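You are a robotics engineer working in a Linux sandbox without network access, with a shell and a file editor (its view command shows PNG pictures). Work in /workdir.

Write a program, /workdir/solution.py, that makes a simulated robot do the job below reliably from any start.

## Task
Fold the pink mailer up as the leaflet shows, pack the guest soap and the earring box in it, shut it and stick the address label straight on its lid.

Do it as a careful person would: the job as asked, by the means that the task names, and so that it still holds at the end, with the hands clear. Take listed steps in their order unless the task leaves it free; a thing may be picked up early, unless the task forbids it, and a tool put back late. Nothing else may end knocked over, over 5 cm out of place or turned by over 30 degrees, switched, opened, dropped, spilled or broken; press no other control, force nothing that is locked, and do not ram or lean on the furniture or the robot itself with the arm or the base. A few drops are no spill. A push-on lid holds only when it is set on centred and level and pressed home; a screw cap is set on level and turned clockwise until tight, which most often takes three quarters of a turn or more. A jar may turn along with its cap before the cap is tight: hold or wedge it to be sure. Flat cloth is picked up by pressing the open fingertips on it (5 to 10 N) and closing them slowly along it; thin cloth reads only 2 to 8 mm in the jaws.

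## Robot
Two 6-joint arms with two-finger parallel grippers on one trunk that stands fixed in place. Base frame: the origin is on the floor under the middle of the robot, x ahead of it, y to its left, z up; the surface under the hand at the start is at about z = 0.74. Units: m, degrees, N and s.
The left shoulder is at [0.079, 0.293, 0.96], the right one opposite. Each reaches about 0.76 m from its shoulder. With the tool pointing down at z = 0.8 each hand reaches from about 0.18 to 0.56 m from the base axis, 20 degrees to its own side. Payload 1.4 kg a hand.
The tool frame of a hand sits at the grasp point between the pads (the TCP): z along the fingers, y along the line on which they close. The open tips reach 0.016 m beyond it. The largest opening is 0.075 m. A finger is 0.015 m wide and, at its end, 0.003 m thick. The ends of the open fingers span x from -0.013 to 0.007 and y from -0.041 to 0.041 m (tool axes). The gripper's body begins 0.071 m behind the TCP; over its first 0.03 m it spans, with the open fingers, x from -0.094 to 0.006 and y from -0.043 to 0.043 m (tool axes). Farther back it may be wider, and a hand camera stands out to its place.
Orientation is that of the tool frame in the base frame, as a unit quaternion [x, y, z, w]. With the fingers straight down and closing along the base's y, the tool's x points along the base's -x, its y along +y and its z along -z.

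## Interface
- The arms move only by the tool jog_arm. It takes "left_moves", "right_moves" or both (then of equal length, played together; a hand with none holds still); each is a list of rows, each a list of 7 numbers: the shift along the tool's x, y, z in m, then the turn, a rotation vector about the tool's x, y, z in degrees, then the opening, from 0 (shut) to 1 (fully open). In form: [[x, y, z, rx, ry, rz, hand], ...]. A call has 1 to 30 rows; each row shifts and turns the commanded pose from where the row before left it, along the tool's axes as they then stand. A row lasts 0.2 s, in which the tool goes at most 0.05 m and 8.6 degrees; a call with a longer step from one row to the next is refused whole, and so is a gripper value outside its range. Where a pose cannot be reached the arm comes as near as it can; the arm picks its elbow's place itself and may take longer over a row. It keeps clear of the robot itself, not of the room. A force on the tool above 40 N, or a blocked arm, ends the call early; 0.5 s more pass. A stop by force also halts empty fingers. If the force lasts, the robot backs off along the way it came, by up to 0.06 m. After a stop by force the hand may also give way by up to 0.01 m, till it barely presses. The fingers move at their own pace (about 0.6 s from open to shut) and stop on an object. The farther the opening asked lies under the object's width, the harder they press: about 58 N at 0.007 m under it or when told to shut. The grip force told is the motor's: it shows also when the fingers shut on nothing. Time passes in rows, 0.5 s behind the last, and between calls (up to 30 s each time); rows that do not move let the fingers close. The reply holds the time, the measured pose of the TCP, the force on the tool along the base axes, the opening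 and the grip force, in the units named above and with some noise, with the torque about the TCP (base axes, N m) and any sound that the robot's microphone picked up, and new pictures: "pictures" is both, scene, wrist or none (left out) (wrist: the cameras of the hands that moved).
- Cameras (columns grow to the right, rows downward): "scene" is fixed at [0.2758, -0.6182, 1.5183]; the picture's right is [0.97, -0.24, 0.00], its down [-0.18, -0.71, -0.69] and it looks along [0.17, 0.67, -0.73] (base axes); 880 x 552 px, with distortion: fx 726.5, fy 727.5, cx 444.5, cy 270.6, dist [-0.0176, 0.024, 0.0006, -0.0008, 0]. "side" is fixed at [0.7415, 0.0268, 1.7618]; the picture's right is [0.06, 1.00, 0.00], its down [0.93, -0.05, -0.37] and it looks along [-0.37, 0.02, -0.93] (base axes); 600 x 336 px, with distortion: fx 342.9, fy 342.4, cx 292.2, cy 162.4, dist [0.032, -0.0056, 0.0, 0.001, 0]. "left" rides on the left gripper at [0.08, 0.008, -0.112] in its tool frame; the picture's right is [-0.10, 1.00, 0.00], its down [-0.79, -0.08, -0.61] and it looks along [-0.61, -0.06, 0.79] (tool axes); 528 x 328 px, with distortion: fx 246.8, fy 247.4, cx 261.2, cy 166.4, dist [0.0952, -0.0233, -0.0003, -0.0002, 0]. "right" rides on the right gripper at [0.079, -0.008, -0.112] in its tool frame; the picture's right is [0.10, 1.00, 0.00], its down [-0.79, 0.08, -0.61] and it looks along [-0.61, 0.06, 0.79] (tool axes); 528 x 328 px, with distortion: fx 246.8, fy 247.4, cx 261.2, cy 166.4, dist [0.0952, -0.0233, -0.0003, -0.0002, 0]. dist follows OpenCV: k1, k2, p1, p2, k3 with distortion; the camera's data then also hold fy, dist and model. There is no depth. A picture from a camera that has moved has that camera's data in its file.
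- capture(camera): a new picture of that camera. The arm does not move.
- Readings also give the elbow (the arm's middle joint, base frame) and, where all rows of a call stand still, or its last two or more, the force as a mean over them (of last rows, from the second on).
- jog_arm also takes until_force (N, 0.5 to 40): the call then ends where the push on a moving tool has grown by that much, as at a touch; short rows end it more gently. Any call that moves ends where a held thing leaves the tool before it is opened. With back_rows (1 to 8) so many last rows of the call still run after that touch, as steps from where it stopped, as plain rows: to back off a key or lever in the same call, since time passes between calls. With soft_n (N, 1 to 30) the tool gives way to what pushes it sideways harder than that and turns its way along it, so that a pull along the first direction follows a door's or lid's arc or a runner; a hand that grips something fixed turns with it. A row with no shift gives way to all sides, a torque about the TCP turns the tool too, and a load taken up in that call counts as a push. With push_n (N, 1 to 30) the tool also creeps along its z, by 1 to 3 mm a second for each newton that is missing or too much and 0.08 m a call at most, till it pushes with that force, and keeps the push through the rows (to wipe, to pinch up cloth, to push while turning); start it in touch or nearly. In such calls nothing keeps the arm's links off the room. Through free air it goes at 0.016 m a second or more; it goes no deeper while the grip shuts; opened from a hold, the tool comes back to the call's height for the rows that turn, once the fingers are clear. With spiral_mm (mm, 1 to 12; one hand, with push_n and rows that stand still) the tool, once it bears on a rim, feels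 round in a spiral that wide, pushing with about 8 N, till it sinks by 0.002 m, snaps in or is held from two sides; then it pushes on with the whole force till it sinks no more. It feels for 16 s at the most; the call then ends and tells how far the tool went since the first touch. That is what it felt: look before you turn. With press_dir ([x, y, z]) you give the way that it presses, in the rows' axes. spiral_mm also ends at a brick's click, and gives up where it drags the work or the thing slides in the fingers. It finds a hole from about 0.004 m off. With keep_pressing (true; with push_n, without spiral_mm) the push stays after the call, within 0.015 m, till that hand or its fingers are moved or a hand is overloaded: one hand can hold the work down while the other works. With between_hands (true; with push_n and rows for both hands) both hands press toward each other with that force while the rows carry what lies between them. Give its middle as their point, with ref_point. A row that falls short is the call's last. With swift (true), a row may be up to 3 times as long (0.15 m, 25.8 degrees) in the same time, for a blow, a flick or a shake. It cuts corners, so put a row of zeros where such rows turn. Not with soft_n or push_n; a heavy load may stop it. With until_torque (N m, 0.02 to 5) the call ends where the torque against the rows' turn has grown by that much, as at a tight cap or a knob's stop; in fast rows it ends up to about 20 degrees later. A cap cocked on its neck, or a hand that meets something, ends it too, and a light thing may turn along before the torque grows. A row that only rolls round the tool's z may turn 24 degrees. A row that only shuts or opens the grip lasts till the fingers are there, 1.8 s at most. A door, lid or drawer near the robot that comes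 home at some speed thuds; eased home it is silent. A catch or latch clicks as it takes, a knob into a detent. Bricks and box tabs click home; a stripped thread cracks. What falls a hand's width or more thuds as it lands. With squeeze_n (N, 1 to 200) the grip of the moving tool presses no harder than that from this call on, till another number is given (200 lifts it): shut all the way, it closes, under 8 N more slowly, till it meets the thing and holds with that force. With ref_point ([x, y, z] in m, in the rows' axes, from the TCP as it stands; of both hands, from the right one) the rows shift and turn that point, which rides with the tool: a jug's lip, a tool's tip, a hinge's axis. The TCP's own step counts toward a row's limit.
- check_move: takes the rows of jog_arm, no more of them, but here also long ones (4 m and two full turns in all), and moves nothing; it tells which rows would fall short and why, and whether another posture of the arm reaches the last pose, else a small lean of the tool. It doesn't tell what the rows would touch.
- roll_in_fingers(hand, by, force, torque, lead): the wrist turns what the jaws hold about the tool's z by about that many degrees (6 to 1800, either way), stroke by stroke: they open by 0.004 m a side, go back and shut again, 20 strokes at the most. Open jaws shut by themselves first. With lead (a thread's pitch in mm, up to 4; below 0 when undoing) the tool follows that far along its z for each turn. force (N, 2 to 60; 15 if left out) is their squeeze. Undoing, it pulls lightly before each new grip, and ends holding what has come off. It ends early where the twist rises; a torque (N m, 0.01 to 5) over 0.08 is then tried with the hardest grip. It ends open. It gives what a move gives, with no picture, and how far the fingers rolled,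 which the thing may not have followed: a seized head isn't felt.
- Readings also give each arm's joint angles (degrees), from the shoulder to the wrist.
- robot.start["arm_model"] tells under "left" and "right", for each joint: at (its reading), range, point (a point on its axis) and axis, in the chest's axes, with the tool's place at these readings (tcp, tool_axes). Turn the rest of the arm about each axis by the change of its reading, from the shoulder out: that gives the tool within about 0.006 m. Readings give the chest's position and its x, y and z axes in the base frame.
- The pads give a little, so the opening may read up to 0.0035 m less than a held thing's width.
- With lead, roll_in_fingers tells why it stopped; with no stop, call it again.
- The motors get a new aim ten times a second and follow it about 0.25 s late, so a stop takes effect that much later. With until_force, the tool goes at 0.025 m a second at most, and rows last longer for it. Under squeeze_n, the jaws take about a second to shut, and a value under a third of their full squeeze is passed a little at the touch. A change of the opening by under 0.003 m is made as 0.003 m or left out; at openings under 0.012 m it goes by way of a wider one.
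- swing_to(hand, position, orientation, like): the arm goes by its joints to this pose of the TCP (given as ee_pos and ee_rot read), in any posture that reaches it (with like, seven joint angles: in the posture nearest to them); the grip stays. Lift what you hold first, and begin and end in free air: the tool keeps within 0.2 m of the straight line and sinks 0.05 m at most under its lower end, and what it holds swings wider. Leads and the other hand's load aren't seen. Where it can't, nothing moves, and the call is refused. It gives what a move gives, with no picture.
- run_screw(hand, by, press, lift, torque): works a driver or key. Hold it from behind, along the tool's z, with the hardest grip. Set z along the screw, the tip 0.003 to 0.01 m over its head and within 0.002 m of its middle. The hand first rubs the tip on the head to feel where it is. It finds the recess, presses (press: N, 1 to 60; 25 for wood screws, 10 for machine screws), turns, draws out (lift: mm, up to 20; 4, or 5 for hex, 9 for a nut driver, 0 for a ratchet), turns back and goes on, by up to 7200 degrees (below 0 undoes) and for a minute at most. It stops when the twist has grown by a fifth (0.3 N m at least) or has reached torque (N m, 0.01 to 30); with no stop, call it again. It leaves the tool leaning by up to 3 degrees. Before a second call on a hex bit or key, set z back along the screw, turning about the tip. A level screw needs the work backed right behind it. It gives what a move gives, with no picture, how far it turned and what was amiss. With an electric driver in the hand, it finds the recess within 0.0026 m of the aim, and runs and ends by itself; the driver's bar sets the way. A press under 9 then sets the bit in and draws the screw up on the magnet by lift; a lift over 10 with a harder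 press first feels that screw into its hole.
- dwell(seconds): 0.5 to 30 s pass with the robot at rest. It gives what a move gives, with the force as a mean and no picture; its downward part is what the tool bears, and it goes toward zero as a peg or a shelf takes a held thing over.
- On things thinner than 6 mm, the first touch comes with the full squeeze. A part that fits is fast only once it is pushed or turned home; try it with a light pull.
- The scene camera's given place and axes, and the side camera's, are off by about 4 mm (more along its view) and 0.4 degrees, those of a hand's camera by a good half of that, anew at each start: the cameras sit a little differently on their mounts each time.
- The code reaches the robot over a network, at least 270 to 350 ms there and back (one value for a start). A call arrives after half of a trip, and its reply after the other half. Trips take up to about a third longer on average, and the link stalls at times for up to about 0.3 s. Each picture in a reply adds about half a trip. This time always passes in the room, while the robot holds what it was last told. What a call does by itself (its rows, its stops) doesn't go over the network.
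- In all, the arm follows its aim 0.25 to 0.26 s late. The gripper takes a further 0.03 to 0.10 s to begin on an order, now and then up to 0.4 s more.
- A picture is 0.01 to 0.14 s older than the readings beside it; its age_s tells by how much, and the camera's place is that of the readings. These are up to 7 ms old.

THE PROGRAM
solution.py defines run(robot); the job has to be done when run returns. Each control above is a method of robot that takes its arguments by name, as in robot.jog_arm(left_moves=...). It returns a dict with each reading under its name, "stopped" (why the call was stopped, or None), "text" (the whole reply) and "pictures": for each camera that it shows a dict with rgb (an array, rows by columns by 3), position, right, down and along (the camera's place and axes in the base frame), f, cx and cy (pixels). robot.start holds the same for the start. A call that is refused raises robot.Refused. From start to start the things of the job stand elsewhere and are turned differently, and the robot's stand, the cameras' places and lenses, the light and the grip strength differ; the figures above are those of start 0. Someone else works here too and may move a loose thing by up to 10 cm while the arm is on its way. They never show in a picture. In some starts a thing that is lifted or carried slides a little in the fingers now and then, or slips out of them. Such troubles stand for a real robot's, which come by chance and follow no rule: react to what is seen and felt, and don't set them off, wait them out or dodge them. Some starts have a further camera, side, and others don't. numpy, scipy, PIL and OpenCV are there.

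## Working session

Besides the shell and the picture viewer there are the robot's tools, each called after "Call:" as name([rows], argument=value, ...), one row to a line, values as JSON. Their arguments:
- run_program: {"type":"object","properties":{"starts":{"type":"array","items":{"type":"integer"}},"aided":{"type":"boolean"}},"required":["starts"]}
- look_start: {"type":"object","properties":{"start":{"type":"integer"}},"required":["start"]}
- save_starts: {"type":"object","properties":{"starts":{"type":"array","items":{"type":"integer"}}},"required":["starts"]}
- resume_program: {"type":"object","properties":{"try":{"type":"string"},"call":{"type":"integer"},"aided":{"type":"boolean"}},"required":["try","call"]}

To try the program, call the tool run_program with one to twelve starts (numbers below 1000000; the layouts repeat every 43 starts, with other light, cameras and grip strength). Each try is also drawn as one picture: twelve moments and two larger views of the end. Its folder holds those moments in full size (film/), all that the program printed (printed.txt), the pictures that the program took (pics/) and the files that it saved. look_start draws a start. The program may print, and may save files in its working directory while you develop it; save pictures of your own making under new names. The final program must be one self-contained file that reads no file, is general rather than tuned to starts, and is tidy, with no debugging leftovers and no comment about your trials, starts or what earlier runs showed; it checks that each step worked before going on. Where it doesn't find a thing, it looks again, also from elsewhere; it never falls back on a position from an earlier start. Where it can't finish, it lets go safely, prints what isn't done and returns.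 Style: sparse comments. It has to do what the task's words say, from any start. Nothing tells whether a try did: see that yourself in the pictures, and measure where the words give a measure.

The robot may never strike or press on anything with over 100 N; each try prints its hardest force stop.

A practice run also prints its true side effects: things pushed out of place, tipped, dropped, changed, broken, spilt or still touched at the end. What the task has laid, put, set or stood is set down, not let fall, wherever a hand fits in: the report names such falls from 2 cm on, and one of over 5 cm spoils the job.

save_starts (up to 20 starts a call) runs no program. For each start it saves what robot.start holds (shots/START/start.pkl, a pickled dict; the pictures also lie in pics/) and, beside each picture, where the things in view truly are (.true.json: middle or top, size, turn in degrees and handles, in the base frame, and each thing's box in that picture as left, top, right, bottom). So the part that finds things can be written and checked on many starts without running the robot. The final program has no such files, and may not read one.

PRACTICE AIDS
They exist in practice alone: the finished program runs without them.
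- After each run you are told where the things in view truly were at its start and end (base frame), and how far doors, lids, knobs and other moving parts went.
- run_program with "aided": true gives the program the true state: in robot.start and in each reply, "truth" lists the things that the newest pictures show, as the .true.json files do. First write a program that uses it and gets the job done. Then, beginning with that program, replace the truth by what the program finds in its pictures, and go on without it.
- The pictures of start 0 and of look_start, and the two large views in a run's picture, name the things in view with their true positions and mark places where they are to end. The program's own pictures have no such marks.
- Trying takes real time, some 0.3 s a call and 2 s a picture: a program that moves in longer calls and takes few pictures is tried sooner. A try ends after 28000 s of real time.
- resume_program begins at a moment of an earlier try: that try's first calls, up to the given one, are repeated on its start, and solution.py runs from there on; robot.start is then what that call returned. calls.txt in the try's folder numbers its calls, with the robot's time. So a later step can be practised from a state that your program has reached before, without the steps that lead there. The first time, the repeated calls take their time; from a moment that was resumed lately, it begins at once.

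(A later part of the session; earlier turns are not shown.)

Call:
run_program(starts=[107,89,87,119,93,101,105,94,112,96,116,122], aided=true)

```text
start 107: the program ran to its end; ended at 664 s after 246 calls; force stops 0; side effects: none; picture: runs/055_start107/film.png
truly, at the start (base frame, m): pink mailer middle [0.468, -0.017, 0.741], turned 65.0 degrees; guest soap middle [0.475, 0.299, 0.749], turned -138.0 degrees; pink mailer inside top [0.464, -0.015, 0.743], turned 65.0 degrees; earring box middle [0.361, 0.304, 0.749], turned -103.0 degrees; address label middle [0.596, -0.43, 0.815], turned -76.0 degrees; pink mailer left back ear middle [0.348, -0.085, 0.741], turned to 0.0 degrees (shut 90.0, open 0.0); pink mailer right lid wing middle [0.364, 0.146, 0.741], turned to 0.0 degrees (shut 90.0, open 0.0); pink mailer left lid wing middle [0.277, -0.044, 0.741], turned to 0.0 degrees (shut 90.0, open 0.0); pink mailer left outer wall middle [0.416, -0.129, 0.741], turned to -0.0 degrees (shut 90.0, open 0.0); pink mailer left wall top middle [0.402, -0.16, 0.741], turned to -0.0 degrees (shut 90.0, open 0.0); pink mailer left inner wall middle [0.388, -0.19, 0.741], turned to -0.0 degrees (shut 90.0, open 0.0); pink mailer right back ear middle [0.441, 0.119, 0.741], turned to 0.0 degrees (shut 90.0, open 0.0); pink mailer back wall middle [0.393, 0.018, 0.741], turned to -0.0 degrees (shut 90.0, open 0.0); pink mailer lid middle [0.32, 0.051, 0.741], turned to -0.0 degrees (shut 90.0, open 0.0); pink mailer tuck flap middle [0.25, 0.083, 0.741], turned to -0.0 degrees (shut 90.0, open 0.0); pink mailer left front ear middle [0.494, -0.153, 0.741], turned to -0.0 degrees (shut 90.0, open 0.0)
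truly, at the end (base frame, m): pink mailer middle [0.396, 0.091, 0.741], turned -81.0 degrees; guest soap middle [0.399, 0.125, 0.752], turned -172.0 degrees; pink mailer inside top [0.4, 0.092, 0.743], turned -81.0 degrees; earring box middle [0.4, 0.059, 0.752], turned -174.0 degrees; address label middle [0.596, -0.43, 0.815], turned -76.0 degrees; pink mailer left lid wing middle [0.42, 0.198, 0.852], turned to 27.9 degrees (shut 90.0, open 0.0); pink mailer left wall top middle [0.382, 0.18, 0.803], turned to 80.4 degrees (shut 90.0, open 0.0); pink mailer right wall top middle [0.41, 0.002, 0.803], turned to 78.3 degrees (shut 90.0, open 0.0); pink mailer right lid wing middle [0.436, 0.02, 0.852], turned to 103.6 degrees (shut 90.0, open 0.0); pink mailer left outer wall middle [0.381, 0.184, 0.772], turned to 89.6 degrees (shut 90.0, open 0.0); pink mailer right front ear middle [0.381, -0.002, 0.77], turned to 89.5 degrees (shut 90.0, open 0.0); pink mailer left inner wall middle [0.382, 0.177, 0.774], turned to 98.9 degrees (shut 90.0, open 0.0); pink mailer left front ear middle [0.353, 0.176, 0.77], turned to 89.5 degrees (shut 90.0, open 0.0); pink mailer left back ear middle [0.41, 0.185, 0.77], turned to 89.5 degrees (shut 90.0, open 0.0); pink mailer right outer wall middle [0.41, -0.001, 0.772], turned to 89.7 degrees (shut 90.0, open 0.0); pink mailer right inner wall middle [0.409, 0.006, 0.774], turned to 100.8 degrees (shut 90.0, open 0.0)
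truly, parts that move: pink mailer left back ear turns from 90 (shut) to 0 (open) degrees: 0 at the start, 0 to 172 on the way, 89.5 at the end; pink mailer right lid wing turns from 90 (shut) to 0 (open) degrees: 0 at the start, 0 to 172 on the way, 103.6 at the end; pink mailer left lid wing turns from 90 (shut) to 0 (open) degrees: 0 at the start, -6.6 to 78.8 on the way, 27.9 at the end; pink mailer left outer wall turns from 90 (shut) to 0 (open) degrees: -0 at the start, -0 to 90.4 on the way, 89.6 at the end; pink mailer left wall top turns from 90 (shut) to 0 (open) degrees: -0 at the start, -0 to 88.1 on the way, 80.4 at the end; pink mailer left inner wall turns from 90 (shut) to 0 (open) degrees: -0 at the start, -0 to 110.9 on the way, 98.9 at the end; pink mailer right back ear turns from 90 (shut) to 0 (open) degrees: 0 at the start, 0 to 172 on the way, 89.5 at the end; pink mailer back wall turns from 90 (shut) to 0 (open) degrees: -0 at the start, -0.6 to 91.1 on the way, 90.3 at the end

start 89: the program ran to its end; ended at 648 s after 252 calls; force stops 0; side effects: none; picture: runs/055_start89/film.png
truly, at the start (base frame, m): pink mailer middle [0.505, 0.099, 0.741], turned 38.0 degrees; guest soap middle [0.6, 0.377, 0.749], turned 169.0 degrees; pink mailer inside top [0.503, 0.102, 0.743], turned 38.0 degrees; earring box middle [0.363, 0.381, 0.749], turned -165.0 degrees; address label middle [0.454, -0.205, 0.815], turned -116.0 degrees; pink mailer tuck flap middle [0.359, 0.288, 0.741], turned to -0.0 degrees (shut 90.0, open 0.0); pink mailer lid middle [0.406, 0.227, 0.741], turned to -0.0 degrees (shut 90.0, open 0.0); pink mailer left inner wall middle [0.355, -0.018, 0.741], turned to -0.0 degrees (shut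 90.0, open 0.0); pink mailer left wall top middle [0.381, 0.002, 0.741], turned to -0.0 degrees (shut 90.0, open 0.0); pink mailer right lid wing middle [0.488, 0.291, 0.741], turned to 0.0 degrees (shut 90.0, open 0.0); pink mailer left lid wing middle [0.323, 0.163, 0.741], turned to 0.0 degrees (shut 90.0, open 0.0); pink mailer back wall middle [0.455, 0.164, 0.741], turned to -0.0 degrees (shut 90.0, open 0.0); pink mailer left outer wall middle [0.408, 0.023, 0.741], turned to -0.0 degrees (shut 90.0, open 0.0); pink mailer left back ear middle [0.367, 0.094, 0.741], turned to 0.0 degrees (shut 90.0, open 0.0); pink mailer right back ear middle [0.545, 0.232, 0.741], turned to 0.0 degrees (shut 90.0, open 0.0); pink mailer left front ear middle [0.466, -0.034, 0.741], turned to -0.0 degrees (shut 90.0, open 0.0)
truly, at the end (base frame, m): pink mailer middle [0.444, 0.152, 0.741], turned -103.0 degrees; guest soap middle [0.552, 0.498, 0.762], turned 160.0 degrees; pink mailer inside top [0.448, 0.151, 0.743], turned -103.0 degrees; earring box middle [0.442, 0.116, 0.752], turned 162.0 degrees; address label middle [0.454, -0.205, 0.815], turned -116.0 degrees; pink mailer right lid wing middle [0.469, 0.039, 0.852], turned to 0.1 degrees (shut 90.0, open 0.0); pink mailer right wall top middle [0.424, 0.064, 0.803], turned to 81.2 degrees (shut 90.0, open 0.0); pink mailer left wall top middle [0.464, 0.24, 0.803], turned to 79.0 degrees (shut 90.0, open 0.0); pink mailer left lid wing middle [0.515, 0.243, 0.852], turned to -0.5 degrees (shut 90.0, open 0.0); pink mailer right outer wall middle [0.423, 0.061, 0.772], turned to 89.6 degrees (shut 90.0, open 0.0); pink mailer right inner wall middle [0.425, 0.067, 0.774], turned to 98.1 degrees (shut 90.0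, open 0.0); pink mailer right back ear middle [0.452, 0.058, 0.77], turned to 89.5 degrees (shut 90.0, open 0.0); pink mailer left front ear middle [0.436, 0.246, 0.77], turned to 89.5 degrees (shut 90.0, open 0.0); pink mailer right front ear middle [0.396, 0.07, 0.77], turned to 89.5 degrees (shut 90.0, open 0.0); pink mailer left outer wall middle [0.464, 0.243, 0.772], turned to 89.6 degrees (shut 90.0, open 0.0); pink mailer left inner wall middle [0.463, 0.236, 0.774], turned to 100.2 degrees (shut 90.0, open 0.0)
truly, parts that move: pink mailer tuck flap turns from 90 (shut) to 0 (open) degrees: -0 at the start, -0 to 165.5 on the way, 100.4 at the end; pink mailer lid turns from 90 (shut) to 0 (open) degrees: -0 at the start, -0.8 to 3.4 on the way, 1.1 at the end; pink mailer left inner wall turns from 90 (shut) to 0 (open) degrees: -0 at the start, -0 to 109.2 on the way, 100.2 at the end; pink mailer left wall top turns from 90 (shut) to 0 (open) degrees: -0 at the start, -0 to 81.7 on the way, 79 at the end; pink mailer right lid wing turns from 90 (shut) to 0 (open) degrees: 0 at the start, 0 to 0.1 on the way, 0.1 at the end; pink mailer left lid wing turns from 90 (shut) to 0 (open) degrees: 0 at the start, -6.3 to 4.3 on the way, -0.5 at the end; pink mailer back wall turns from 90 (shut) to 0 (open) degrees: -0 at the start, -0 to 90.5 on the way, 90.5 at the end; pink mailer left outer wall turns from 90 (shut) to 0 (open) degrees: -0 at the start, -0 to 90.4 on the way, 89.6 at the end

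start 87: the program ran to its end; ended at 436 s after 173 calls; force stops 2, the hardest at 42 N; side effects: none; picture: runs/055_start87/film.png
truly, at the start (base frame, m): pink mailer middle [0.285, -0.018, 0.741], turned -102.0 degrees; guest soap middle [0.574, 0.233, 0.749], turned 175.0 degrees; pink mailer inside top [0.289, -0.018, 0.743], turned -102.0 degrees; earring box middle [0.431, 0.361, 0.749], turned 165.0 degrees; address label middle [0.378, -0.335, 0.815], turned -123.0 degrees; pink mailer left front ear middle [0.229, 0.109, 0.741], turned to -0.0 degrees (shut 90.0, open 0.0); pink mailer left outer wall middle [0.31, 0.104, 0.741], turned to -0.0 degrees (shut 90.0, open 0.0); pink mailer left wall top middle [0.317, 0.137, 0.741], turned to -0.0 degrees (shut 90.0, open 0.0); pink mailer right outer wall middle [0.26, -0.139, 0.741], turned to -0.0 degrees (shut 90.0, open 0.0); pink mailer left inner wall middle [0.323, 0.169, 0.741], turned to -0.0 degrees (shut 90.0, open 0.0); pink mailer front wall middle [0.205, -0.001, 0.741], turned to 0.0 degrees (shut 90.0, open 0.0); pink mailer right front ear middle [0.183, -0.111, 0.741], turned to -0.0 degrees (shut 90.0, open 0.0); pink mailer right wall top middle [0.253, -0.172, 0.741], turned to -0.0 degrees (shut 90.0, open 0.0); pink mailer back wall middle [0.365, -0.034, 0.741], turned to -0.0 degrees (shut 90.0, open 0.0); pink mailer right back ear middle [0.341, -0.144, 0.741], turned to 0.0 degrees (shut 90.0, open 0.0); pink mailer left back ear middle [0.386, 0.076, 0.741], turned to 0.0 degrees (shut 90.0, open 0.0)
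truly, at the end (base frame, m): pink mailer middle [0.405, -0.004, 0.741], turned -100.0 degrees; guest soap middle [0.552, 0.306, 0.749], turned 158.0 degrees; pink mailer inside top [0.409, -0.005, 0.743], turned -100.0 degrees; earring box middle [0.431, 0.361, 0.749], turned 165.0 degrees; address label middle [0.378, -0.335, 0.815], turned -123.0 degrees; pink mailer right lid wing middle [0.438, -0.116, 0.853], turned to 0.1 degrees (shut 90.0, open 0.0); pink mailer right inner wall middle [0.371, -0.19, 0.76], turned to 1.0 degrees (shut 90.0, open 0.0); pink mailer right wall top middle [0.377, -0.159, 0.753], turned to 0.9 degrees (shut 90.0, open 0.0); pink mailer left lid wing middle [0.475, 0.089, 0.852], turned to 0.1 degrees (shut 90.0, open 0.0); pink mailer left wall top middle [0.42, 0.084, 0.803], turned to 81.2 degrees (shut 90.0, open 0.0); pink mailer right outer wall middle [0.383, -0.126, 0.747], turned to 10.4 degrees (shut 90.0, open 0.0); pink mailer right back ear middle [0.418, -0.107, 0.771], turned to 68.2 degrees (shut 90.0, open 0.0); pink mailer left front ear middle [0.393, 0.089, 0.77], turned to 89.6 degrees (shut 90.0, open 0.0); pink mailer right front ear middle [0.361, -0.085, 0.77], turned to 96.3 degrees (shut 90.0, open 0.0); pink mailer left outer wall middle [0.421, 0.088, 0.772], turned to 89.6 degrees (shut 90.0, open 0.0); pink mailer left inner wall middle [0.42, 0.081, 0.774], turned to 98.1 degrees (shut 90.0, open 0.0)
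truly, parts that move: pink mailer left front ear turns from 90 (shut) to 0 (open) degrees: -0 at the start, -57.8 to 172 on the way, 89.6 at the end; pink mailer left outer wall turns from 90 (shut) to 0 (open) degrees: -0 at the start, -0 to 90.4 on the way, 89.6 at the end; pink mailer left wall top turns from 90 (shut) to 0 (open) degrees: -0 at the start, -0 to 99.1 on the way, 81.2 at the end; pink mailer right outer wall turns from 90 (shut) to 0 (open) degrees: -0 at the start, -0 to 74.3 on the way, 10.4 at the end; pink mailer left inner wall turns from 90 (shut) to 0 (open) degrees: -0 at the start, -0 to 110.6 on the way, 98.1 at the end; pink mailer front wall turns from 90 (shut) to 0 (open) degrees: 0 at the start, 0 to 154.7 on the way, 91.1 at the end; pink mailer right front ear turns from 90 (shut) to 0 (open) degrees: -0 at the start, -57.8 to 172 on the way, 96.3 at the end; pink mailer right wall top turns from 90 (shut) to 0 (open) degrees: -0 at the start, -0.1 to 7 on the way, 0.9 at the end

start 119: the program ran to its end; ended at 615 s after 242 calls; force stops 0; side effects: none; picture: runs/055_start119/film.png
truly, at the start (base frame, m): pink mailer middle [0.454, -0.019, 0.741], turned -108.0 degrees; guest soap middle [0.618, 0.146, 0.749], turned 142.0 degrees; pink mailer inside top [0.458, -0.02, 0.743], turned -108.0 degrees; earring box middle [0.434, 0.263, 0.749], turned 1.0 degrees; address label middle [0.415, -0.459, 0.815], turned -81.0 degrees; pink mailer left front ear middle [0.412, 0.113, 0.741], turned to -0.0 degrees (shut 90.0, open 0.0); pink mailer front wall middle [0.377, 0.006, 0.741], turned to 0.0 degrees (shut 90.0, open 0.0); pink mailer right front ear middle [0.343, -0.101, 0.741], turned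 to -0.0 degrees (shut 90.0, open 0.0); pink mailer right inner wall middle [0.396, -0.201, 0.741], turned to -0.0 degrees (shut 90.0, open 0.0); pink mailer right wall top middle [0.406, -0.169, 0.741], turned to -0.0 degrees (shut 90.0, open 0.0); pink mailer left outer wall middle [0.493, 0.099, 0.741], turned to -0.0 degrees (shut 90.0, open 0.0); pink mailer right outer wall middle [0.416, -0.137, 0.741], turned to -0.0 degrees (shut 90.0, open 0.0); pink mailer left wall top middle [0.503, 0.131, 0.741], turned to -0.0 degrees (shut 90.0, open 0.0); pink mailer left inner wall middle [0.513, 0.163, 0.741], turned to -0.0 degrees (shut 90.0, open 0.0); pink mailer right back ear middle [0.497, -0.151, 0.741], turned to 0.0 degrees (shut 90.0, open 0.0); pink mailer left back ear middle [0.566, 0.063, 0.741], turned to 0.0 degrees (shut 90.0, open 0.0)
truly, at the end (base frame, m): pink mailer middle [0.434, 0.062, 0.741], turned -104.0 degrees; guest soap middle [0.442, 0.097, 0.752], turned 167.0 degrees; pink mailer inside top [0.438, 0.061, 0.743], turned -104.0 degrees; earring box middle [0.427, 0.032, 0.752], turned -14.0 degrees; address label middle [0.415, -0.459, 0.815], turned -81.0 degrees; pink mailer right lid wing middle [0.444, -0.019, 0.852], turned to 103.6 degrees (shut 90.0, open 0.0); pink mailer right wall top middle [0.413, -0.026, 0.803], turned to 81.5 degrees (shut 90.0, open 0.0); pink mailer left wall top middle [0.455, 0.15, 0.803], turned to 79.5 degrees (shut 90.0, open 0.0); pink mailer left lid wing middle [0.501, 0.152, 0.852], turned to 18.3 degrees (shut 90.0, open 0.0); pink mailer right outer wall middle [0.412, -0.029, 0.772], turned to 89.6 degrees (shut 90.0, open 0.0); pink mailer left front ear middle [0.428, 0.156, 0.77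], turned to 89.5 degrees (shut 90.0, open 0.0); pink mailer right inner wall middle [0.414, -0.022, 0.774], turned to 97.8 degrees (shut 90.0, open 0.0); pink mailer right front ear middle [0.385, -0.019, 0.77], turned to 89.5 degrees (shut 90.0, open 0.0); pink mailer left outer wall middle [0.456, 0.153, 0.772], turned to 89.6 degrees (shut 90.0, open 0.0); pink mailer left inner wall middle [0.455, 0.146, 0.774], turned to 99.7 degrees (shut 90.0, open 0.0); pink mailer left back ear middle [0.483, 0.143, 0.77], turned to 89.5 degrees (shut 90.0, open 0.0)
truly, parts that move: pink mailer left front ear turns from 90 (shut) to 0 (open) degrees: -0 at the start, -78.9 to 172 on the way, 89.5 at the end; pink mailer front wall turns from 90 (shut) to 0 (open) degrees: 0 at the start, 0 to 161.6 on the way, 90.5 at the end; pink mailer right front ear turns from 90 (shut) to 0 (open) degrees: -0 at the start, -78.9 to 172 on the way, 89.5 at the end; pink mailer right inner wall turns from 90 (shut) to 0 (open) degrees: -0 at the start, -0 to 110.9 on the way, 97.8 at the end; pink mailer right wall top turns from 90 (shut) to 0 (open) degrees: -0 at the start, -0.1 to 98.8 on the way, 81.5 at the end; pink mailer left outer wall turns from 90 (shut) to 0 (open) degrees: -0 at the start, -0 to 90.4 on the way, 89.6 at the end; pink mailer right outer wall turns from 90 (shut) to 0 (open) degrees: -0 at the start, -0 to 90.4 on the way, 89.6 at the end; pink mailer left wall top turns from 90 (shut) to 0 (open) degrees: -0 at the start, -0.1 to 88 on the way, 79.5 at the end

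start 93: the program ran to its end; ended at 145 s after 76 calls; force stops 0; side effects: none; picture: runs/055_start93/film.png
truly, at the start (base frame, m): pink mailer middle [0.439, 0.033, 0.741], turned 141.0 degrees; guest soap middle [0.363, 0.273, 0.749], turned 34.0 degrees; pink mailer inside top [0.436, 0.03, 0.743], turned 141.0 degrees; earring box middle [0.466, 0.284, 0.749], turned 28.0 degrees; address label middle [0.463, -0.277, 0.815], turned -122.0 degrees; pink mailer lid middle [0.336, -0.093, 0.741], turned to -0.0 degrees (shut 90.0, open 0.0); pink mailer back wall middle [0.387, -0.03, 0.741], turned to -0.0 degrees (shut 90.0, open 0.0); pink mailer tuck flap middle [0.288, -0.152, 0.741], turned to -0.0 degrees (shut 90.0, open 0.0); pink mailer right lid wing middle [0.255, -0.026, 0.741], turned to 0.0 degrees (shut 90.0, open 0.0); pink mailer left lid wing middle [0.417, -0.159, 0.741], turned to 0.0 degrees (shut 90.0, open 0.0); pink mailer right back ear middle [0.301, 0.042, 0.741], turned to 0.0 degrees (shut 90.0, open 0.0); pink mailer left back ear middle [0.475, -0.1, 0.741], turned to 0.0 degrees (shut 90.0, open 0.0); pink mailer right inner wall middle [0.291, 0.154, 0.741], turned to -0.0 degrees (shut 90.0, open 0.0); pink mailer right wall top middle [0.317, 0.133, 0.741], turned to -0.0 degrees (shut 90.0, open 0.0); pink mailer right outer wall middle [0.343, 0.112, 0.741], turned to -0.0 degrees (shut 90.0, open 0.0); pink mailer right front ear middle [0.403, 0.167, 0.741], turned to -0.0 degrees (shut 90.0, open 0.0)
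truly, at the end (base frame, m): pink mailer middle [0.439, 0.033, 0.742], turned 141.0 degrees; guest soap middle [0.384, 0.371, 0.749], turned -18.0 degrees; pink mailer inside top [0.436, 0.03, 0.743], turned 141.0 degrees; earring box middle [0.489, 0.336, 0.749], turned 71.0 degrees; address label middle [0.463, -0.277, 0.815], turned -122.0 degrees; pink mailer left lid wing middle [0.417, -0.159, 0.742], turned to 0.0 degrees (shut 90.0, open 0.0); pink mailer right front ear middle [0.403, 0.167, 0.742], turned to 0.0 degrees (shut 90.0, open 0.0); pink mailer left back ear middle [0.475, -0.1, 0.742], turned to 0.0 degrees (shut 90.0, open 0.0); pink mailer lid middle [0.336, -0.093, 0.742], turned to -0.0 degrees (shut 90.0, open 0.0); pink mailer tuck flap middle [0.287, -0.152, 0.741], turned to 0.0 degrees (shut 90.0, open 0.0); pink mailer right wall top middle [0.317, 0.133, 0.742], turned to 0.0 degrees (shut 90.0, open 0.0); label feeder middle [0.506, -0.304, 0.777], turned -122.0 degrees; pink mailer right inner wall middle [0.291, 0.154, 0.742], turned to 0.0 degrees (shut 90.0, open 0.0); pink mailer right outer wall middle [0.343, 0.112, 0.742], turned to 0.0 degrees (shut 90.0, open 0.0); pink mailer back wall middle [0.387, -0.03, 0.742], turned to -0.0 degrees (shut 90.0, open 0.0); pink mailer front wall middle [0.491, 0.096, 0.742], turned to -0.0 degrees (shut 90.0, open 0.0)
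truly, parts that move: pink mailer lid turns from 90 (shut) to 0 (open) degrees: -0 at the start, -0 to -0 on the way, -0 at the end; pink mailer back wall turns from 90 (shut) to 0 (open) degrees: -0 at the start, -0 to -0 on the way, -0 at the end; pink mailer tuck flap turns from 90 (shut) to 0 (open) degrees: -0 at the start, -0 to -0 on the way, 0 at the end; pink mailer right lid wing turns from 90 (shut) to 0 (open) degrees: 0 at the start, 0 to 0 on the way, 0 at the end; pink mailer left lid wing turns from 90 (shut) to 0 (open) degrees: 0 at the start, 0 to 0 on the way, 0 at the end; pink mailer right back ear turns from 90 (shut) to 0 (open) degrees: 0 at the start, 0 to 0 on the way, 0 at the end; pink mailer left back ear turns from 90 (shut) to 0 (open) degrees: 0 at the start, 0 to 0 on the way, 0 at the end; pink mailer right inner wall turns from 90 (shut) to 0 (open) degrees: -0 at the start, -0 to -0 on the way, 0 at the end

start 101: the program ran to its end; ended at 691 s after 261 calls; force stops 1, the hardest at 54 N; side effects: none; picture: runs/055_start101/film.png
truly, at the start (base frame, m): pink mailer middle [0.446, -0.047, 0.741], turned -40.0 degrees; guest soap middle [0.41, 0.249, 0.749], turned -5.0 degrees; pink mailer inside top [0.449, -0.044, 0.743], turned -40.0 degrees; earring box middle [0.302, 0.231, 0.749], turned 81.0 degrees; address label middle [0.31, -0.46, 0.815], turned -62.0 degrees; pink mailer left inner wall middle [0.299, 0.075, 0.741], turned to -0.0 degrees (shut 90.0, open 0.0); pink mailer left wall top middle [0.325, 0.054, 0.741], turned to -0.0 degrees (shut 90.0, open 0.0); pink mailer front wall middle [0.394, -0.11, 0.741], turned to 0.0 degrees (shut 90.0, open 0.0); pink mailer left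 outer wall middle [0.351, 0.032, 0.741], turned to -0.0 degrees (shut 90.0, open 0.0); pink mailer left back ear middle [0.411, 0.087, 0.741], turned to 0.0 degrees (shut 90.0, open 0.0); pink mailer right front ear middle [0.481, -0.181, 0.741], turned to -0.0 degrees (shut 90.0, open 0.0); pink mailer left front ear middle [0.308, -0.037, 0.741], turned to -0.0 degrees (shut 90.0, open 0.0); pink mailer left lid wing middle [0.469, 0.145, 0.741], turned to 0.0 degrees (shut 90.0, open 0.0); pink mailer right outer wall middle [0.542, -0.126, 0.741], turned to -0.0 degrees (shut 90.0, open 0.0); pink mailer back wall middle [0.499, 0.016, 0.741], turned to -0.0 degrees (shut 90.0, open 0.0); pink mailer right wall top middle [0.568, -0.148, 0.741], turned to -0.0 degrees (shut 90.0, open 0.0)
truly, at the end (base frame, m): pink mailer middle [0.489, 0.068, 0.741], turned -112.0 degrees; guest soap middle [0.494, 0.097, 0.752], turned -36.0 degrees; pink mailer inside top [0.493, 0.067, 0.743], turned -112.0 degrees; earring box middle [0.472, 0.037, 0.752], turned 147.0 degrees; address label middle [0.31, -0.46, 0.815], turned -62.0 degrees; pink mailer right lid wing middle [0.469, -0.006, 0.836], turned to 103.0 degrees (shut 90.0, open 0.0); pink mailer right wall top middle [0.456, -0.016, 0.803], turned to 81.1 degrees (shut 90.0, open 0.0); pink mailer left lid wing middle [0.527, 0.14, 0.836], turned to 93.6 degrees (shut 90.0, open 0.0); pink mailer left wall top middle [0.523, 0.152, 0.803], turned to 80.1 degrees (shut 90.0, open 0.0); pink mailer right outer wall middle [0.455, -0.019, 0.772], turned to 89.6 degrees (shut 90.0, open 0.0); pink mailer left front ear middle [0.496, 0.163, 0.77], turned to 89.5 degrees (shut 90.0, open 0.0); pink mailer right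 inner wall middle [0.458, -0.012, 0.774], turned to 98.1 degrees (shut 90.0, open 0.0); pink mailer right front ear middle [0.43, -0.005, 0.77], turned to 89.8 degrees (shut 90.0, open 0.0); pink mailer left outer wall middle [0.524, 0.155, 0.772], turned to 89.6 degrees (shut 90.0, open 0.0); pink mailer left inner wall middle [0.521, 0.149, 0.774], turned to 99.1 degrees (shut 90.0, open 0.0); pink mailer tuck flap middle [0.474, 0.074, 0.874], turned to 100.0 degrees (shut 90.0, open 0.0)
truly, parts that move: pink mailer left inner wall turns from 90 (shut) to 0 (open) degrees: -0 at the start, -0 to 111.1 on the way, 99.1 at the end; pink mailer left wall top turns from 90 (shut) to 0 (open) degrees: -0 at the start, -0 to 89.6 on the way, 80.1 at the end; pink mailer front wall turns from 90 (shut) to 0 (open) degrees: 0 at the start, 0 to 161.7 on the way, 90.6 at the end; pink mailer left outer wall turns from 90 (shut) to 0 (open) degrees: -0 at the start, -0 to 90.4 on the way, 89.6 at the end; pink mailer left back ear turns from 90 (shut) to 0 (open) degrees: 0 at the start, 0 to 172 on the way, 89.5 at the end; pink mailer right front ear turns from 90 (shut) to 0 (open) degrees: -0 at the start, -78.9 to 172 on the way, 89.8 at the end; pink mailer left front ear turns from 90 (shut) to 0 (open) degrees: -0 at the start, -78.9 to 172 on the way, 89.5 at the end; pink mailer left lid wing turns from 90 (shut) to 0 (open) degrees: 0 at the start, -8 to 172 on the way, 93.6 at the end

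start 105: the program ran to its end; ended at 689 s after 255 calls; force stops 1, the hardest at 40 N; side effects: none; picture: runs/055_start105/film.png
truly, at the start (base frame, m): pink mailer middle [0.544, 0.05, 0.741], turned 102.0 degrees; guest soap middle [0.362, 0.349, 0.749], turned -109.0 degrees; pink mailer inside top [0.54, 0.049, 0.743], turned 102.0 degrees; earring box middle [0.579, 0.352, 0.749], turned 69.0 degrees; address label middle [0.528, -0.346, 0.815], turned -56.0 degrees; pink mailer tuck flap middle [0.31, 0.0, 0.741], turned to -0.0 degrees (shut 90.0, open 0.0); pink mailer right lid wing middle [0.363, 0.118, 0.741], turned to 0.0 degrees (shut 90.0, open 0.0); pink mailer lid middle [0.385, 0.016, 0.741], turned to -0.0 degrees (shut 90.0, open 0.0); pink mailer left lid wing middle [0.407, -0.086, 0.741], turned to 0.0 degrees (shut 90.0, open 0.0); pink mailer right back ear middle [0.442, 0.143, 0.741], turned to 0.0 degrees (shut 90.0, open 0.0); pink mailer right inner wall middle [0.504, 0.236, 0.741], turned to -0.0 degrees (shut 90.0, open 0.0); pink mailer right wall top middle [0.511, 0.204, 0.741], turned to -0.0 degrees (shut 90.0, open 0.0); pink mailer right outer wall middle [0.518, 0.171, 0.741], turned to -0.0 degrees (shut 90.0, open 0.0); pink mailer back wall middle [0.464, 0.033, 0.741], turned to -0.0 degrees (shut 90.0, open 0.0); pink mailer left back ear middle [0.489, -0.077, 0.741], turned to 0.0 degrees (shut 90.0, open 0.0); pink mailer right front ear middle [0.599, 0.177, 0.741], turned to -0.0 degrees (shut 90.0, open 0.0)
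truly, at the end (base frame, m): pink mailer middle [0.41, 0.109, 0.741], turned -74.0 degrees; guest soap middle [0.398, 0.147, 0.752], turned -167.0 degrees; pink mailer inside top [0.414, 0.11, 0.743], turned -74.0 degrees; earring box middle [0.417, 0.086, 0.752], turned 91.0 degrees; address label middle [0.528, -0.346, 0.815], turned -56.0 degrees; pink mailer left wall top middle [0.386, 0.196, 0.803], turned to 79.1 degrees (shut 90.0, open 0.0); pink mailer right wall top middle [0.434, 0.022, 0.803], turned to 79.7 degrees (shut 90.0, open 0.0); pink mailer left lid wing middle [0.385, 0.185, 0.798], turned to 93.5 degrees (shut 90.0, open 0.0); pink mailer right front ear middle [0.406, 0.014, 0.771], turned to 89.5 degrees (shut 90.0, open 0.0); pink mailer right lid wing middle [0.427, 0.034, 0.799], turned to 103.2 degrees (shut 90.0, open 0.0); pink mailer left outer wall middle [0.385, 0.199, 0.772], turned to 89.6 degrees (shut 90.0, open 0.0); pink mailer left back ear middle [0.413, 0.203, 0.77], turned to 89.5 degrees (shut 90.0, open 0.0); pink mailer left inner wall middle [0.387, 0.192, 0.774], turned to 100.1 degrees (shut 90.0, open 0.0); pink mailer right outer wall middle [0.435, 0.019, 0.772], turned to 89.6 degrees (shut 90.0, open 0.0); pink mailer left front ear middle [0.358, 0.188, 0.771], turned to 89.5 degrees (shut 90.0, open 0.0); pink mailer right inner wall middle [0.433, 0.026, 0.774], turned to 99.5 degrees (shut 90.0, open 0.0)
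truly, parts that move: pink mailer tuck flap turns from 90 (shut) to 0 (open) degrees: -0 at the start, -0 to 160.1 on the way, 103.9 at the end; pink mailer right lid wing turns from 90 (shut) to 0 (open) degrees: 0 at the start, -0.1 to 172 on the way, 103.2 at the end; pink mailer lid turns from 90 (shut) to 0 (open) degrees: -0 at the start, -2.2 to 91.5 on the way, 69.3 at the end; pink mailer left lid wing turns from 90 (shut) to 0 (open) degrees: 0 at the start, -6.4 to 172 on the way, 93.5 at the end; pink mailer right back ear turns from 90 (shut) to 0 (open) degrees: 0 at the start, 0 to 172 on the way, 89.5 at the end; pink mailer right inner wall turns from 90 (shut) to 0 (open) degrees: -0 at the start, -0 to 110.1 on the way, 99.5 at the end; pink mailer right wall top turns from 90 (shut) to 0 (open) degrees: -0 at the start, -0.1 to 98.9 on the way, 79.7 at the end; pink mailer right outer wall turns from 90 (shut) to 0 (open) degrees: -0 at the start, -0 to 90.4 on the way, 89.6 at the end

start 94: the program ran to its end; ended at 145 s after 68 calls; force stops 5, the hardest at 48 N; side effects: none; picture: runs/055_start94/film.png
truly, at the start (base frame, m): pink mailer middle [0.346, -0.045, 0.741], turned 111.0 degrees; guest soap middle [0.435, 0.188, 0.749], turned 100.0 degrees; pink mailer inside top [0.342, -0.047, 0.743], turned 111.0 degrees; earring box middle [0.292, 0.264, 0.749], turned 130.0 degrees; address label middle [0.271, -0.424, 0.815], turned -118.0 degrees; pink mailer right wall top middle [0.29, 0.102, 0.741], turned to -0.0 degrees (shut 90.0, open 0.0); pink mailer right outer wall middle [0.302, 0.07, 0.741], turned to -0.0 degrees (shut 90.0, open 0.0); pink mailer right front ear middle [0.381, 0.088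, 0.741], turned to -0.0 degrees (shut 90.0, open 0.0); pink mailer right inner wall middle [0.278, 0.133, 0.741], turned to -0.0 degrees (shut 90.0, open 0.0); pink mailer right back ear middle [0.231, 0.031, 0.741], turned to 0.0 degrees (shut 90.0, open 0.0); pink mailer front wall middle [0.422, -0.016, 0.741], turned to 0.0 degrees (shut 90.0, open 0.0); pink mailer left back ear middle [0.311, -0.179, 0.741], turned to 0.0 degrees (shut 90.0, open 0.0); pink mailer back wall middle [0.269, -0.075, 0.741], turned to -0.0 degrees (shut 90.0, open 0.0); pink mailer left outer wall middle [0.39, -0.161, 0.741], turned to -0.0 degrees (shut 90.0, open 0.0); pink mailer left lid wing middle [0.231, -0.201, 0.741], turned to 0.0 degrees (shut 90.0, open 0.0); pink mailer left wall top middle [0.402, -0.193, 0.741], turned to -0.0 degrees (shut 90.0, open 0.0)
truly, at the end (base frame, m): pink mailer middle [0.326, -0.063, 0.742], turned 170.0 degrees; guest soap middle [0.405, 0.327, 0.749], turned 160.0 degrees; pink mailer inside top [0.326, -0.067, 0.743], turned 170.0 degrees; earring box middle [0.292, 0.264, 0.749], turned 130.0 degrees; address label middle [0.271, -0.424, 0.815], turned -118.0 degrees; pink mailer tuck flap middle [0.285, -0.298, 0.742], turned to -0.0 degrees (shut 90.0, open 0.0); pink mailer lid middle [0.298, -0.223, 0.742], turned to -0.0 degrees (shut 90.0, open 0.0); pink mailer right lid wing middle [0.196, -0.205, 0.742], turned to 0.1 degrees (shut 90.0, open 0.0); pink mailer left lid wing middle [0.401, -0.241, 0.742], turned to 0.1 degrees (shut 90.0, open 0.0); pink mailer right front ear middle [0.229, 0.036, 0.742], turned to 0.0 degrees (shut 90.0, open 0.0); pink mailer back wall middle [0.312, -0.144, 0.742], turned to 0.0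 degrees (shut 90.0, open 0.0); pink mailer front wall middle [0.34, 0.018, 0.742], turned to 0.0 degrees (shut 90.0, open 0.0); label feeder middle [0.315, -0.447, 0.777], turned -118.0 degrees; pink mailer right back ear middle [0.202, -0.123, 0.742], turned to 0.1 degrees (shut 90.0, open 0.0); pink mailer left back ear middle [0.423, -0.162, 0.742], turned to 0.0 degrees (shut 90.0, open 0.0); pink mailer right outer wall middle [0.204, -0.041, 0.742], turned to 0.0 degrees (shut 90.0, open 0.0)
truly, parts that move: pink mailer right wall top turns from 90 (shut) to 0 (open) degrees: -0 at the start, -0 to -0 on the way, -0 at the end; pink mailer right outer wall turns from 90 (shut) to 0 (open) degrees: -0 at the start, -0 to -0 on the way, 0 at the end; pink mailer right front ear turns from 90 (shut) to 0 (open) degrees: -0 at the start, -0 to -0 on the way, 0 at the end; pink mailer right inner wall turns from 90 (shut) to 0 (open) degrees: -0 at the start, -0 to -0 on the way, -0 at the end; pink mailer right back ear turns from 90 (shut) to 0 (open) degrees: 0 at the start, 0 to 0.1 on the way, 0.1 at the end; pink mailer front wall turns from 90 (shut) to 0 (open) degrees: 0 at the start, 0 to 0.1 on the way, 0 at the end; pink mailer left back ear turns from 90 (shut) to 0 (open) degrees: 0 at the start, 0 to 0 on the way, 0 at the end; pink mailer back wall turns from 90 (shut) to 0 (open) degrees: -0 at the start, -0 to -0 on the way, 0 at the end

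start 112: the program ran to its end; ended at 101 s after 38 calls; force stops 0; side effects: order mailer left front ear is still touched; picture: runs/055_start112/film.png
truly, at the start (base frame, m): pink mailer middle [0.469, -0.067, 0.741], turned 64.0 degrees; guest soap middle [0.632, 0.288, 0.749], turned -138.0 degrees; pink mailer inside top [0.466, -0.065, 0.743], turned 64.0 degrees; earring box middle [0.535, 0.263, 0.749], turned 6.0 degrees; address label middle [0.416, -0.362, 0.815], turned -65.0 degrees; pink mailer left back ear middle [0.348, -0.133, 0.741], turned to 0.0 degrees (shut 90.0, open 0.0); pink mailer left lid wing middle [0.277, -0.09, 0.741], turned to -0.0 degrees (shut 90.0, open 0.0); pink mailer back wall middle [0.395, -0.031, 0.741], turned to -0.0 degrees (shut 90.0, open 0.0); pink mailer left outer wall middle [0.415, -0.178, 0.741], turned to -0.0 degrees (shut 90.0, open 0.0); pink mailer lid middle [0.323, 0.004, 0.741], turned to -0.0 degrees (shut 90.0, open 0.0); pink mailer left wall top middle [0.401, -0.209, 0.741], turned to 0.0 degrees (shut 90.0, open 0.0); pink mailer left inner wall middle [0.386, -0.238, 0.741], turned to 0.0 degrees (shut 90.0, open 0.0); pink mailer tuck flap middle [0.254, 0.037, 0.741], turned to -0.0 degrees (shut 90.0, open 0.0); pink mailer left front ear middle [0.493, -0.203, 0.741], turned to -0.0 degrees (shut 90.0, open 0.0); pink mailer right lid wing middle [0.368, 0.098, 0.741], turned to 0.0 degrees (shut 90.0, open 0.0); pink mailer front wall middle [0.543, -0.102, 0.741], turned to 0.0 degrees (shut 90.0, open 0.0)
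truly, at the end (base frame, m): pink mailer middle [0.155, 0.085, 0.255], turned 160.0 degrees; guest soap middle [0.632, 0.288, 0.749], turned -138.0 degrees; pink mailer inside top [0.155, 0.089, 0.255], turned 160.0 degrees; earring box middle [0.455, 0.334, 0.749], turned -20.0 degrees; address label middle [0.416, -0.362, 0.815], turned -65.0 degrees; label feeder middle [0.461, -0.341, 0.777], turned -65.0 degrees
truly, parts that move: pink mailer left back ear turns from 90 (shut) to 0 (open) degrees: 0 at the start, 0 to 0.4 on the way, 0.4 at the end; pink mailer left lid wing turns from 90 (shut) to 0 (open) degrees: -0 at the start, -0 to -0 on the way, -0 at the end; pink mailer back wall turns from 90 (shut) to 0 (open) degrees: -0 at the start, -0 to -0 on the way, -0 at the end; pink mailer left outer wall turns from 90 (shut) to 0 (open) degrees: -0 at the start, -0.2 to 0.4 on the way, -0.2 at the end; pink mailer lid turns from 90 (shut) to 0 (open) degrees: -0 at the start, -1.2 to -0 on the way, 0 at the end; pink mailer left wall top turns from 90 (shut) to 0 (open) degrees: 0 at the start, 0 to 0 on the way, -0 at the end; pink mailer left inner wall turns from 90 (shut) to 0 (open) degrees: 0 at the start, 0 to 0 on the way, 0 at the end; pink mailer tuck flap turns from 90 (shut) to 0 (open) degrees: -0 at the start, -2.9 to -0 on the way, -1.4 at the end

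start 96: the program ran to its end; ended at 803 s after 323 calls; force stops 0; side effects: none; picture: runs/055_start96/film.png
truly, at the start (base frame, m): pink mailer middle [0.408, -0.054, 0.741], turned -53.0 degrees; guest soap middle [0.553, 0.208, 0.749], turned -162.0 degrees; pink mailer inside top [0.412, -0.052, 0.743], turned -53.0 degrees; earring box middle [0.47, 0.346, 0.749], turned 92.0 degrees; address label middle [0.471, -0.454, 0.815], turned -63.0 degrees; pink mailer left inner wall middle [0.294, 0.099, 0.741], turned to -0.0 degrees (shut 90.0, open 0.0); pink mailer left wall top middle [0.314, 0.072, 0.741], turned to -0.0 degrees (shut 90.0, open 0.0); pink mailer right front ear middle [0.411, -0.192, 0.741], turned to -0.0 degrees (shut 90.0, open 0.0); pink mailer left outer wall middle [0.334, 0.045, 0.741], turned to -0.0 degrees (shut 90.0, open 0.0); pink mailer front wall middle [0.343, -0.103, 0.741], turned to 0.0 degrees (shut 90.0, open 0.0); pink mailer left back ear middle [0.405, 0.084, 0.741], turned to 0.0 degrees (shut 90.0, open 0.0); pink mailer right outer wall middle [0.483, -0.153, 0.741], turned to -0.0 degrees (shut 90.0, open 0.0); pink mailer right wall top middle [0.503, -0.18, 0.741], turned to -0.0 degrees (shut 90.0, open 0.0); pink mailer left front ear middle [0.276, -0.012, 0.741], turned to -0.0 degrees (shut 90.0, open 0.0); pink mailer right inner wall middle [0.523, -0.207, 0.741], turned to -0.0 degrees (shut 90.0, open 0.0); pink mailer left lid wing middle [0.476, 0.127, 0.741], turned to 0.0 degrees (shut 90.0, open 0.0)
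truly, at the end (base frame, m): pink mailer middle [0.426, 0.044, 0.741], turned -99.0 degrees; guest soap middle [0.416, 0.079, 0.752], turned 171.0 degrees; pink mailer inside top [0.43, 0.044, 0.743], turned -99.0 degrees; earring box middle [0.405, 0.014, 0.752], turned 79.0 degrees; address label middle [0.419, 0.024, 0.812], turned -98.0 degrees; pink mailer left wall top middle [0.44, 0.133, 0.803], turned to 79.9 degrees (shut 90.0, open 0.0); pink mailer left lid wing middle [0.438, 0.124, 0.787], turned to 93.2 degrees (shut 90.0, open 0.0); pink mailer left front ear middle [0.411, 0.138, 0.771], turned to 89.5 degrees (shut 90.0, open 0.0); pink mailer left outer wall middle [0.441, 0.137, 0.772], turned to 89.6 degrees (shut 90.0, open 0.0); pink mailer left inner wall middle [0.44, 0.13, 0.774], turned to 99.4 degrees (shut 90.0, open 0.0); pink mailer left back ear middle [0.469, 0.129, 0.771], turned to 89.5 degrees (shut 90.0, open 0.0); pink mailer right wall top middle [0.411, -0.045, 0.803], turned to 81.4 degrees (shut 90.0, open 0.0); pink mailer lid middle [0.428, 0.044, 0.809], turned to 82.2 degrees (shut 90.0, open 0.0); pink mailer right outer wall middle [0.411, -0.048, 0.772], turned to 89.6 degrees (shut 90.0, open 0.0); pink mailer tuck flap middle [0.378, 0.052, 0.789], turned to 96.1 degrees (shut 90.0, open 0.0); pink mailer right back ear middle [0.44, -0.049, 0.771], turned to 89.5 degrees (shut 90.0, open 0.0)
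truly, parts that move: pink mailer left inner wall turns from 90 (shut) to 0 (open) degrees: -0 at the start, -0 to 111.2 on the way, 99.4 at the end; pink mailer left wall top turns from 90 (shut) to 0 (open) degrees: -0 at the start, -0 to 93.6 on the way, 79.9 at the end; pink mailer right front ear turns from 90 (shut) to 0 (open) degrees: -0 at the start, -78.9 to 172 on the way, 89.5 at the end; pink mailer left outer wall turns from 90 (shut) to 0 (open) degrees: -0 at the start, -0 to 90.4 on the way, 89.6 at the end; pink mailer front wall turns from 90 (shut) to 0 (open) degrees: 0 at the start, 0 to 161.7 on the way, 89.3 at the end; pink mailer left back ear turns from 90 (shut) to 0 (open) degrees: 0 at the start, 0 to 172 on the way, 89.5 at the end; pink mailer right outer wall turns from 90 (shut) to 0 (open) degrees: -0 at the start, -0 to 90.4 on the way, 89.6 at the end; pink mailer right wall top turns from 90 (shut) to 0 (open) degrees: -0 at the start, -0.1 to 99 on the way, 81.4 at the end

start 116: the program ran to its end; ended at 459 s after 184 calls; force stops 1, the hardest at 40 N; side effects: none; picture: runs/055_start116/film.png
truly, at the start (base frame, m): pink mailer middle [0.277, -0.112, 0.741], turned -138.0 degrees; guest soap middle [0.338, 0.334, 0.749], turned 85.0 degrees; pink mailer inside top [0.28, -0.115, 0.743], turned -138.0 degrees; earring box middle [0.496, 0.115, 0.749], turned -86.0 degrees; address label middle [0.305, -0.491, 0.815], turned -66.0 degrees; pink mailer lid middle [0.385, -0.234, 0.741], turned to -0.0 degrees (shut 90.0, open 0.0); pink mailer back wall middle [0.332, -0.173, 0.741], turned to -0.0 degrees (shut 90.0, open 0.0); pink mailer right lid wing middle [0.307, -0.303, 0.741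], turned to 0.0 degrees (shut 90.0, open 0.0); pink mailer right back ear middle [0.247, -0.247, 0.741], turned to 0.0 degrees (shut 90.0, open 0.0); pink mailer tuck flap middle [0.436, -0.291, 0.741], turned to -0.0 degrees (shut 90.0, open 0.0); pink mailer left lid wing middle [0.463, -0.164, 0.741], turned to 0.0 degrees (shut 90.0, open 0.0); pink mailer left back ear middle [0.415, -0.098, 0.741], turned to 0.0 degrees (shut 90.0, open 0.0); pink mailer right outer wall middle [0.184, -0.194, 0.741], turned to -0.0 degrees (shut 90.0, open 0.0); pink mailer right wall top middle [0.159, -0.217, 0.741], turned to -0.0 degrees (shut 90.0, open 0.0); label feeder middle [0.351, -0.47, 0.777], turned -66.0 degrees; pink mailer left outer wall middle [0.37, -0.03, 0.741], turned to -0.0 degrees (shut 90.0, open 0.0)
truly, at the end (base frame, m): pink mailer middle [0.386, -0.008, 0.741], turned -79.0 degrees; guest soap middle [0.338, 0.334, 0.749], turned 85.0 degrees; pink mailer inside top [0.39, -0.007, 0.743], turned -79.0 degrees; earring box middle [0.456, 0.319, 0.749], turned -111.0 degrees; address label middle [0.305, -0.491, 0.815], turned -66.0 degrees; pink mailer left inner wall middle [0.353, 0.164, 0.795], turned to 1.0 degrees (shut 90.0, open 0.0); pink mailer right inner wall middle [0.418, -0.18, 0.794], turned to 1.0 degrees (shut 90.0, open 0.0); pink mailer left wall top middle [0.358, 0.137, 0.776], turned to 0.9 degrees (shut 90.0, open 0.0); pink mailer right wall top middle [0.413, -0.153, 0.776], turned to 1.0 degrees (shut 90.0, open 0.0); pink mailer left outer wall middle [0.363, 0.109, 0.758], turned to 32.6 degrees (shut 90.0, open 0.0); pink mailer right front ear middle [0.371, -0.105, 0.773], turned to 84.0 degrees (shut 90.0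, open 0.0); pink mailer left back ear middle [0.423, 0.09, 0.778], turned to 90.8 degrees (shut 90.0, open 0.0); pink mailer left lid wing middle [0.492, 0.118, 0.822], turned to 0.1 degrees (shut 90.0, open 0.0); pink mailer right outer wall middle [0.408, -0.125, 0.758], turned to 32.1 degrees (shut 90.0, open 0.0); pink mailer left front ear middle [0.337, 0.074, 0.773], turned to 90.2 degrees (shut 90.0, open 0.0); pink mailer right back ear middle [0.457, -0.085, 0.778], turned to 92.8 degrees (shut 90.0, open 0.0)
truly, parts that move: pink mailer lid turns from 90 (shut) to 0 (open) degrees: -0 at the start, -10.8 to 0.5 on the way, -10.7 at the end; pink mailer back wall turns from 90 (shut) to 0 (open) degrees: -0 at the start, -0 to 91.3 on the way, 45.9 at the end; pink mailer right lid wing turns from 90 (shut) to 0 (open) degrees: 0 at the start, -0.1 to 0.4 on the way, -0.1 at the end; pink mailer right back ear turns from 90 (shut) to 0 (open) degrees: 0 at the start, 0 to 172 on the way, 92.8 at the end; pink mailer tuck flap turns from 90 (shut) to 0 (open) degrees: -0 at the start, -0 to 0.1 on the way, 0.1 at the end; pink mailer left lid wing turns from 90 (shut) to 0 (open) degrees: 0 at the start, 0 to 0.1 on the way, 0.1 at the end; pink mailer left back ear turns from 90 (shut) to 0 (open) degrees: 0 at the start, 0 to 172 on the way, 90.8 at the end; pink mailer right outer wall turns from 90 (shut) to 0 (open) degrees: -0 at the start, -0 to 73.3 on the way, 32.1 at the end

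start 122: the program ran to its end; ended at 166 s after 81 calls; force stops 6, the hardest at 69 N; side effects: none; picture: runs/055_start122/film.png
truly, at the start (base frame, m): pink mailer middle [0.528, -0.051, 0.741], turned 89.0 degrees; guest soap middle [0.411, 0.32, 0.749], turned -67.0 degrees; pink mailer inside top [0.524, -0.051, 0.743], turned 89.0 degrees; earring box middle [0.518, 0.415, 0.749], turned 90.0 degrees; address label middle [0.464, -0.361, 0.815], turned -124.0 degrees; pink mailer left lid wing middle [0.364, -0.153, 0.741], turned to 0.0 degrees (shut 90.0, open 0.0); pink mailer tuck flap middle [0.289, -0.047, 0.741], turned to -0.0 degrees (shut 90.0, open 0.0); pink mailer lid middle [0.366, -0.048, 0.741], turned to -0.0 degrees (shut 90.0, open 0.0); pink mailer left back ear middle [0.446, -0.162, 0.741], turned to 0.0 degrees (shut 90.0, open 0.0); pink mailer right lid wing middle [0.367, 0.056, 0.741], turned to 0.0 degrees (shut 90.0, open 0.0); pink mailer back wall middle [0.446, -0.05, 0.741], turned to -0.0 degrees (shut 90.0, open 0.0); pink mailer right back ear middle [0.45, 0.063, 0.741], turned to 0.0 degrees (shut 90.0, open 0.0); pink mailer left outer wall middle [0.526, -0.175, 0.741], turned to -0.0 degrees (shut 90.0, open 0.0); pink mailer left wall top middle [0.526, -0.209, 0.741], turned to -0.0 degrees (shut 90.0, open 0.0); pink mailer left inner wall middle [0.525, -0.242, 0.741], turned to -0.0 degrees (shut 90.0, open 0.0); pink mailer right wall top middle [0.531, 0.107, 0.741], turned to -0.0 degrees (shut 90.0, open 0.0)
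truly, at the end (base frame, m): pink mailer middle [0.408, 0.056, 0.742], turned 32.0 degrees; guest soap middle [0.395, 0.368, 0.749], turned -19.0 degrees; pink mailer inside top [0.406, 0.059, 0.743], turned 32.0 degrees; earring box middle [0.518, 0.415, 0.749], turned 90.0 degrees; address label middle [0.464, -0.361, 0.815], turned -124.0 degrees; pink mailer right lid wing middle [0.409, 0.249, 0.742], turned to 0.0 degrees (shut 90.0, open 0.0); pink mailer left front ear middle [0.356, -0.072, 0.742], turned to 0.3 degrees (shut 90.0, open 0.0); pink mailer lid middle [0.321, 0.193, 0.742], turned to 0.0 degrees (shut 90.0, open 0.0); pink mailer tuck flap middle [0.28, 0.258, 0.742], turned to -0.0 degrees (shut 90.0, open 0.0); pink mailer right back ear middle [0.46, 0.184, 0.742], turned to 0.0 degrees (shut 90.0, open 0.0); pink mailer back wall middle [0.364, 0.125, 0.742], turned to -0.0 degrees (shut 90.0, open 0.0); pink mailer left wall top middle [0.275, -0.029, 0.742], turned to 0.1 degrees (shut 90.0, open 0.0); pink mailer left outer wall middle [0.303, -0.01, 0.742], turned to 0.0 degrees (shut 90.0, open 0.0); pink mailer left inner wall middle [0.247, -0.046, 0.742], turned to 0.0 degrees (shut 90.0, open 0.0); pink mailer front wall middle [0.452, -0.013, 0.741], turned to 0.0 degrees (shut 90.0, open 0.0); pink mailer left lid wing middle [0.233, 0.137, 0.742], turned to 0.0 degrees (shut 90.0, open 0.0)
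truly, parts that move: pink mailer left lid wing turns from 90 (shut) to 0 (open) degrees: 0 at the start, 0 to 0 on the way, 0 at the end; pink mailer tuck flap turns from 90 (shut) to 0 (open) degrees: -0 at the start, -0.1 to -0 on the way, -0 at the end; pink mailer lid turns from 90 (shut) to 0 (open) degrees: -0 at the start, -0 to -0 on the way, 0 at the end; pink mailer left back ear turns from 90 (shut) to 0 (open) degrees: 0 at the start, 0 to 0 on the way, 0 at the end; pink mailer right lid wing turns from 90 (shut) to 0 (open) degrees: 0 at the start, 0 to 0 on the way, 0 at the end; pink mailer back wall turns from 90 (shut) to 0 (open) degrees: -0 at the start, -0 to -0 on the way, -0 at the end; pink mailer right back ear turns from 90 (shut) to 0 (open) degrees: 0 at the start, 0 to 0 on the way, 0 at the end; pink mailer left outer wall turns from 90 (shut) to 0 (open) degrees: -0 at the start, -0 to -0 on the way, 0 at the end
```

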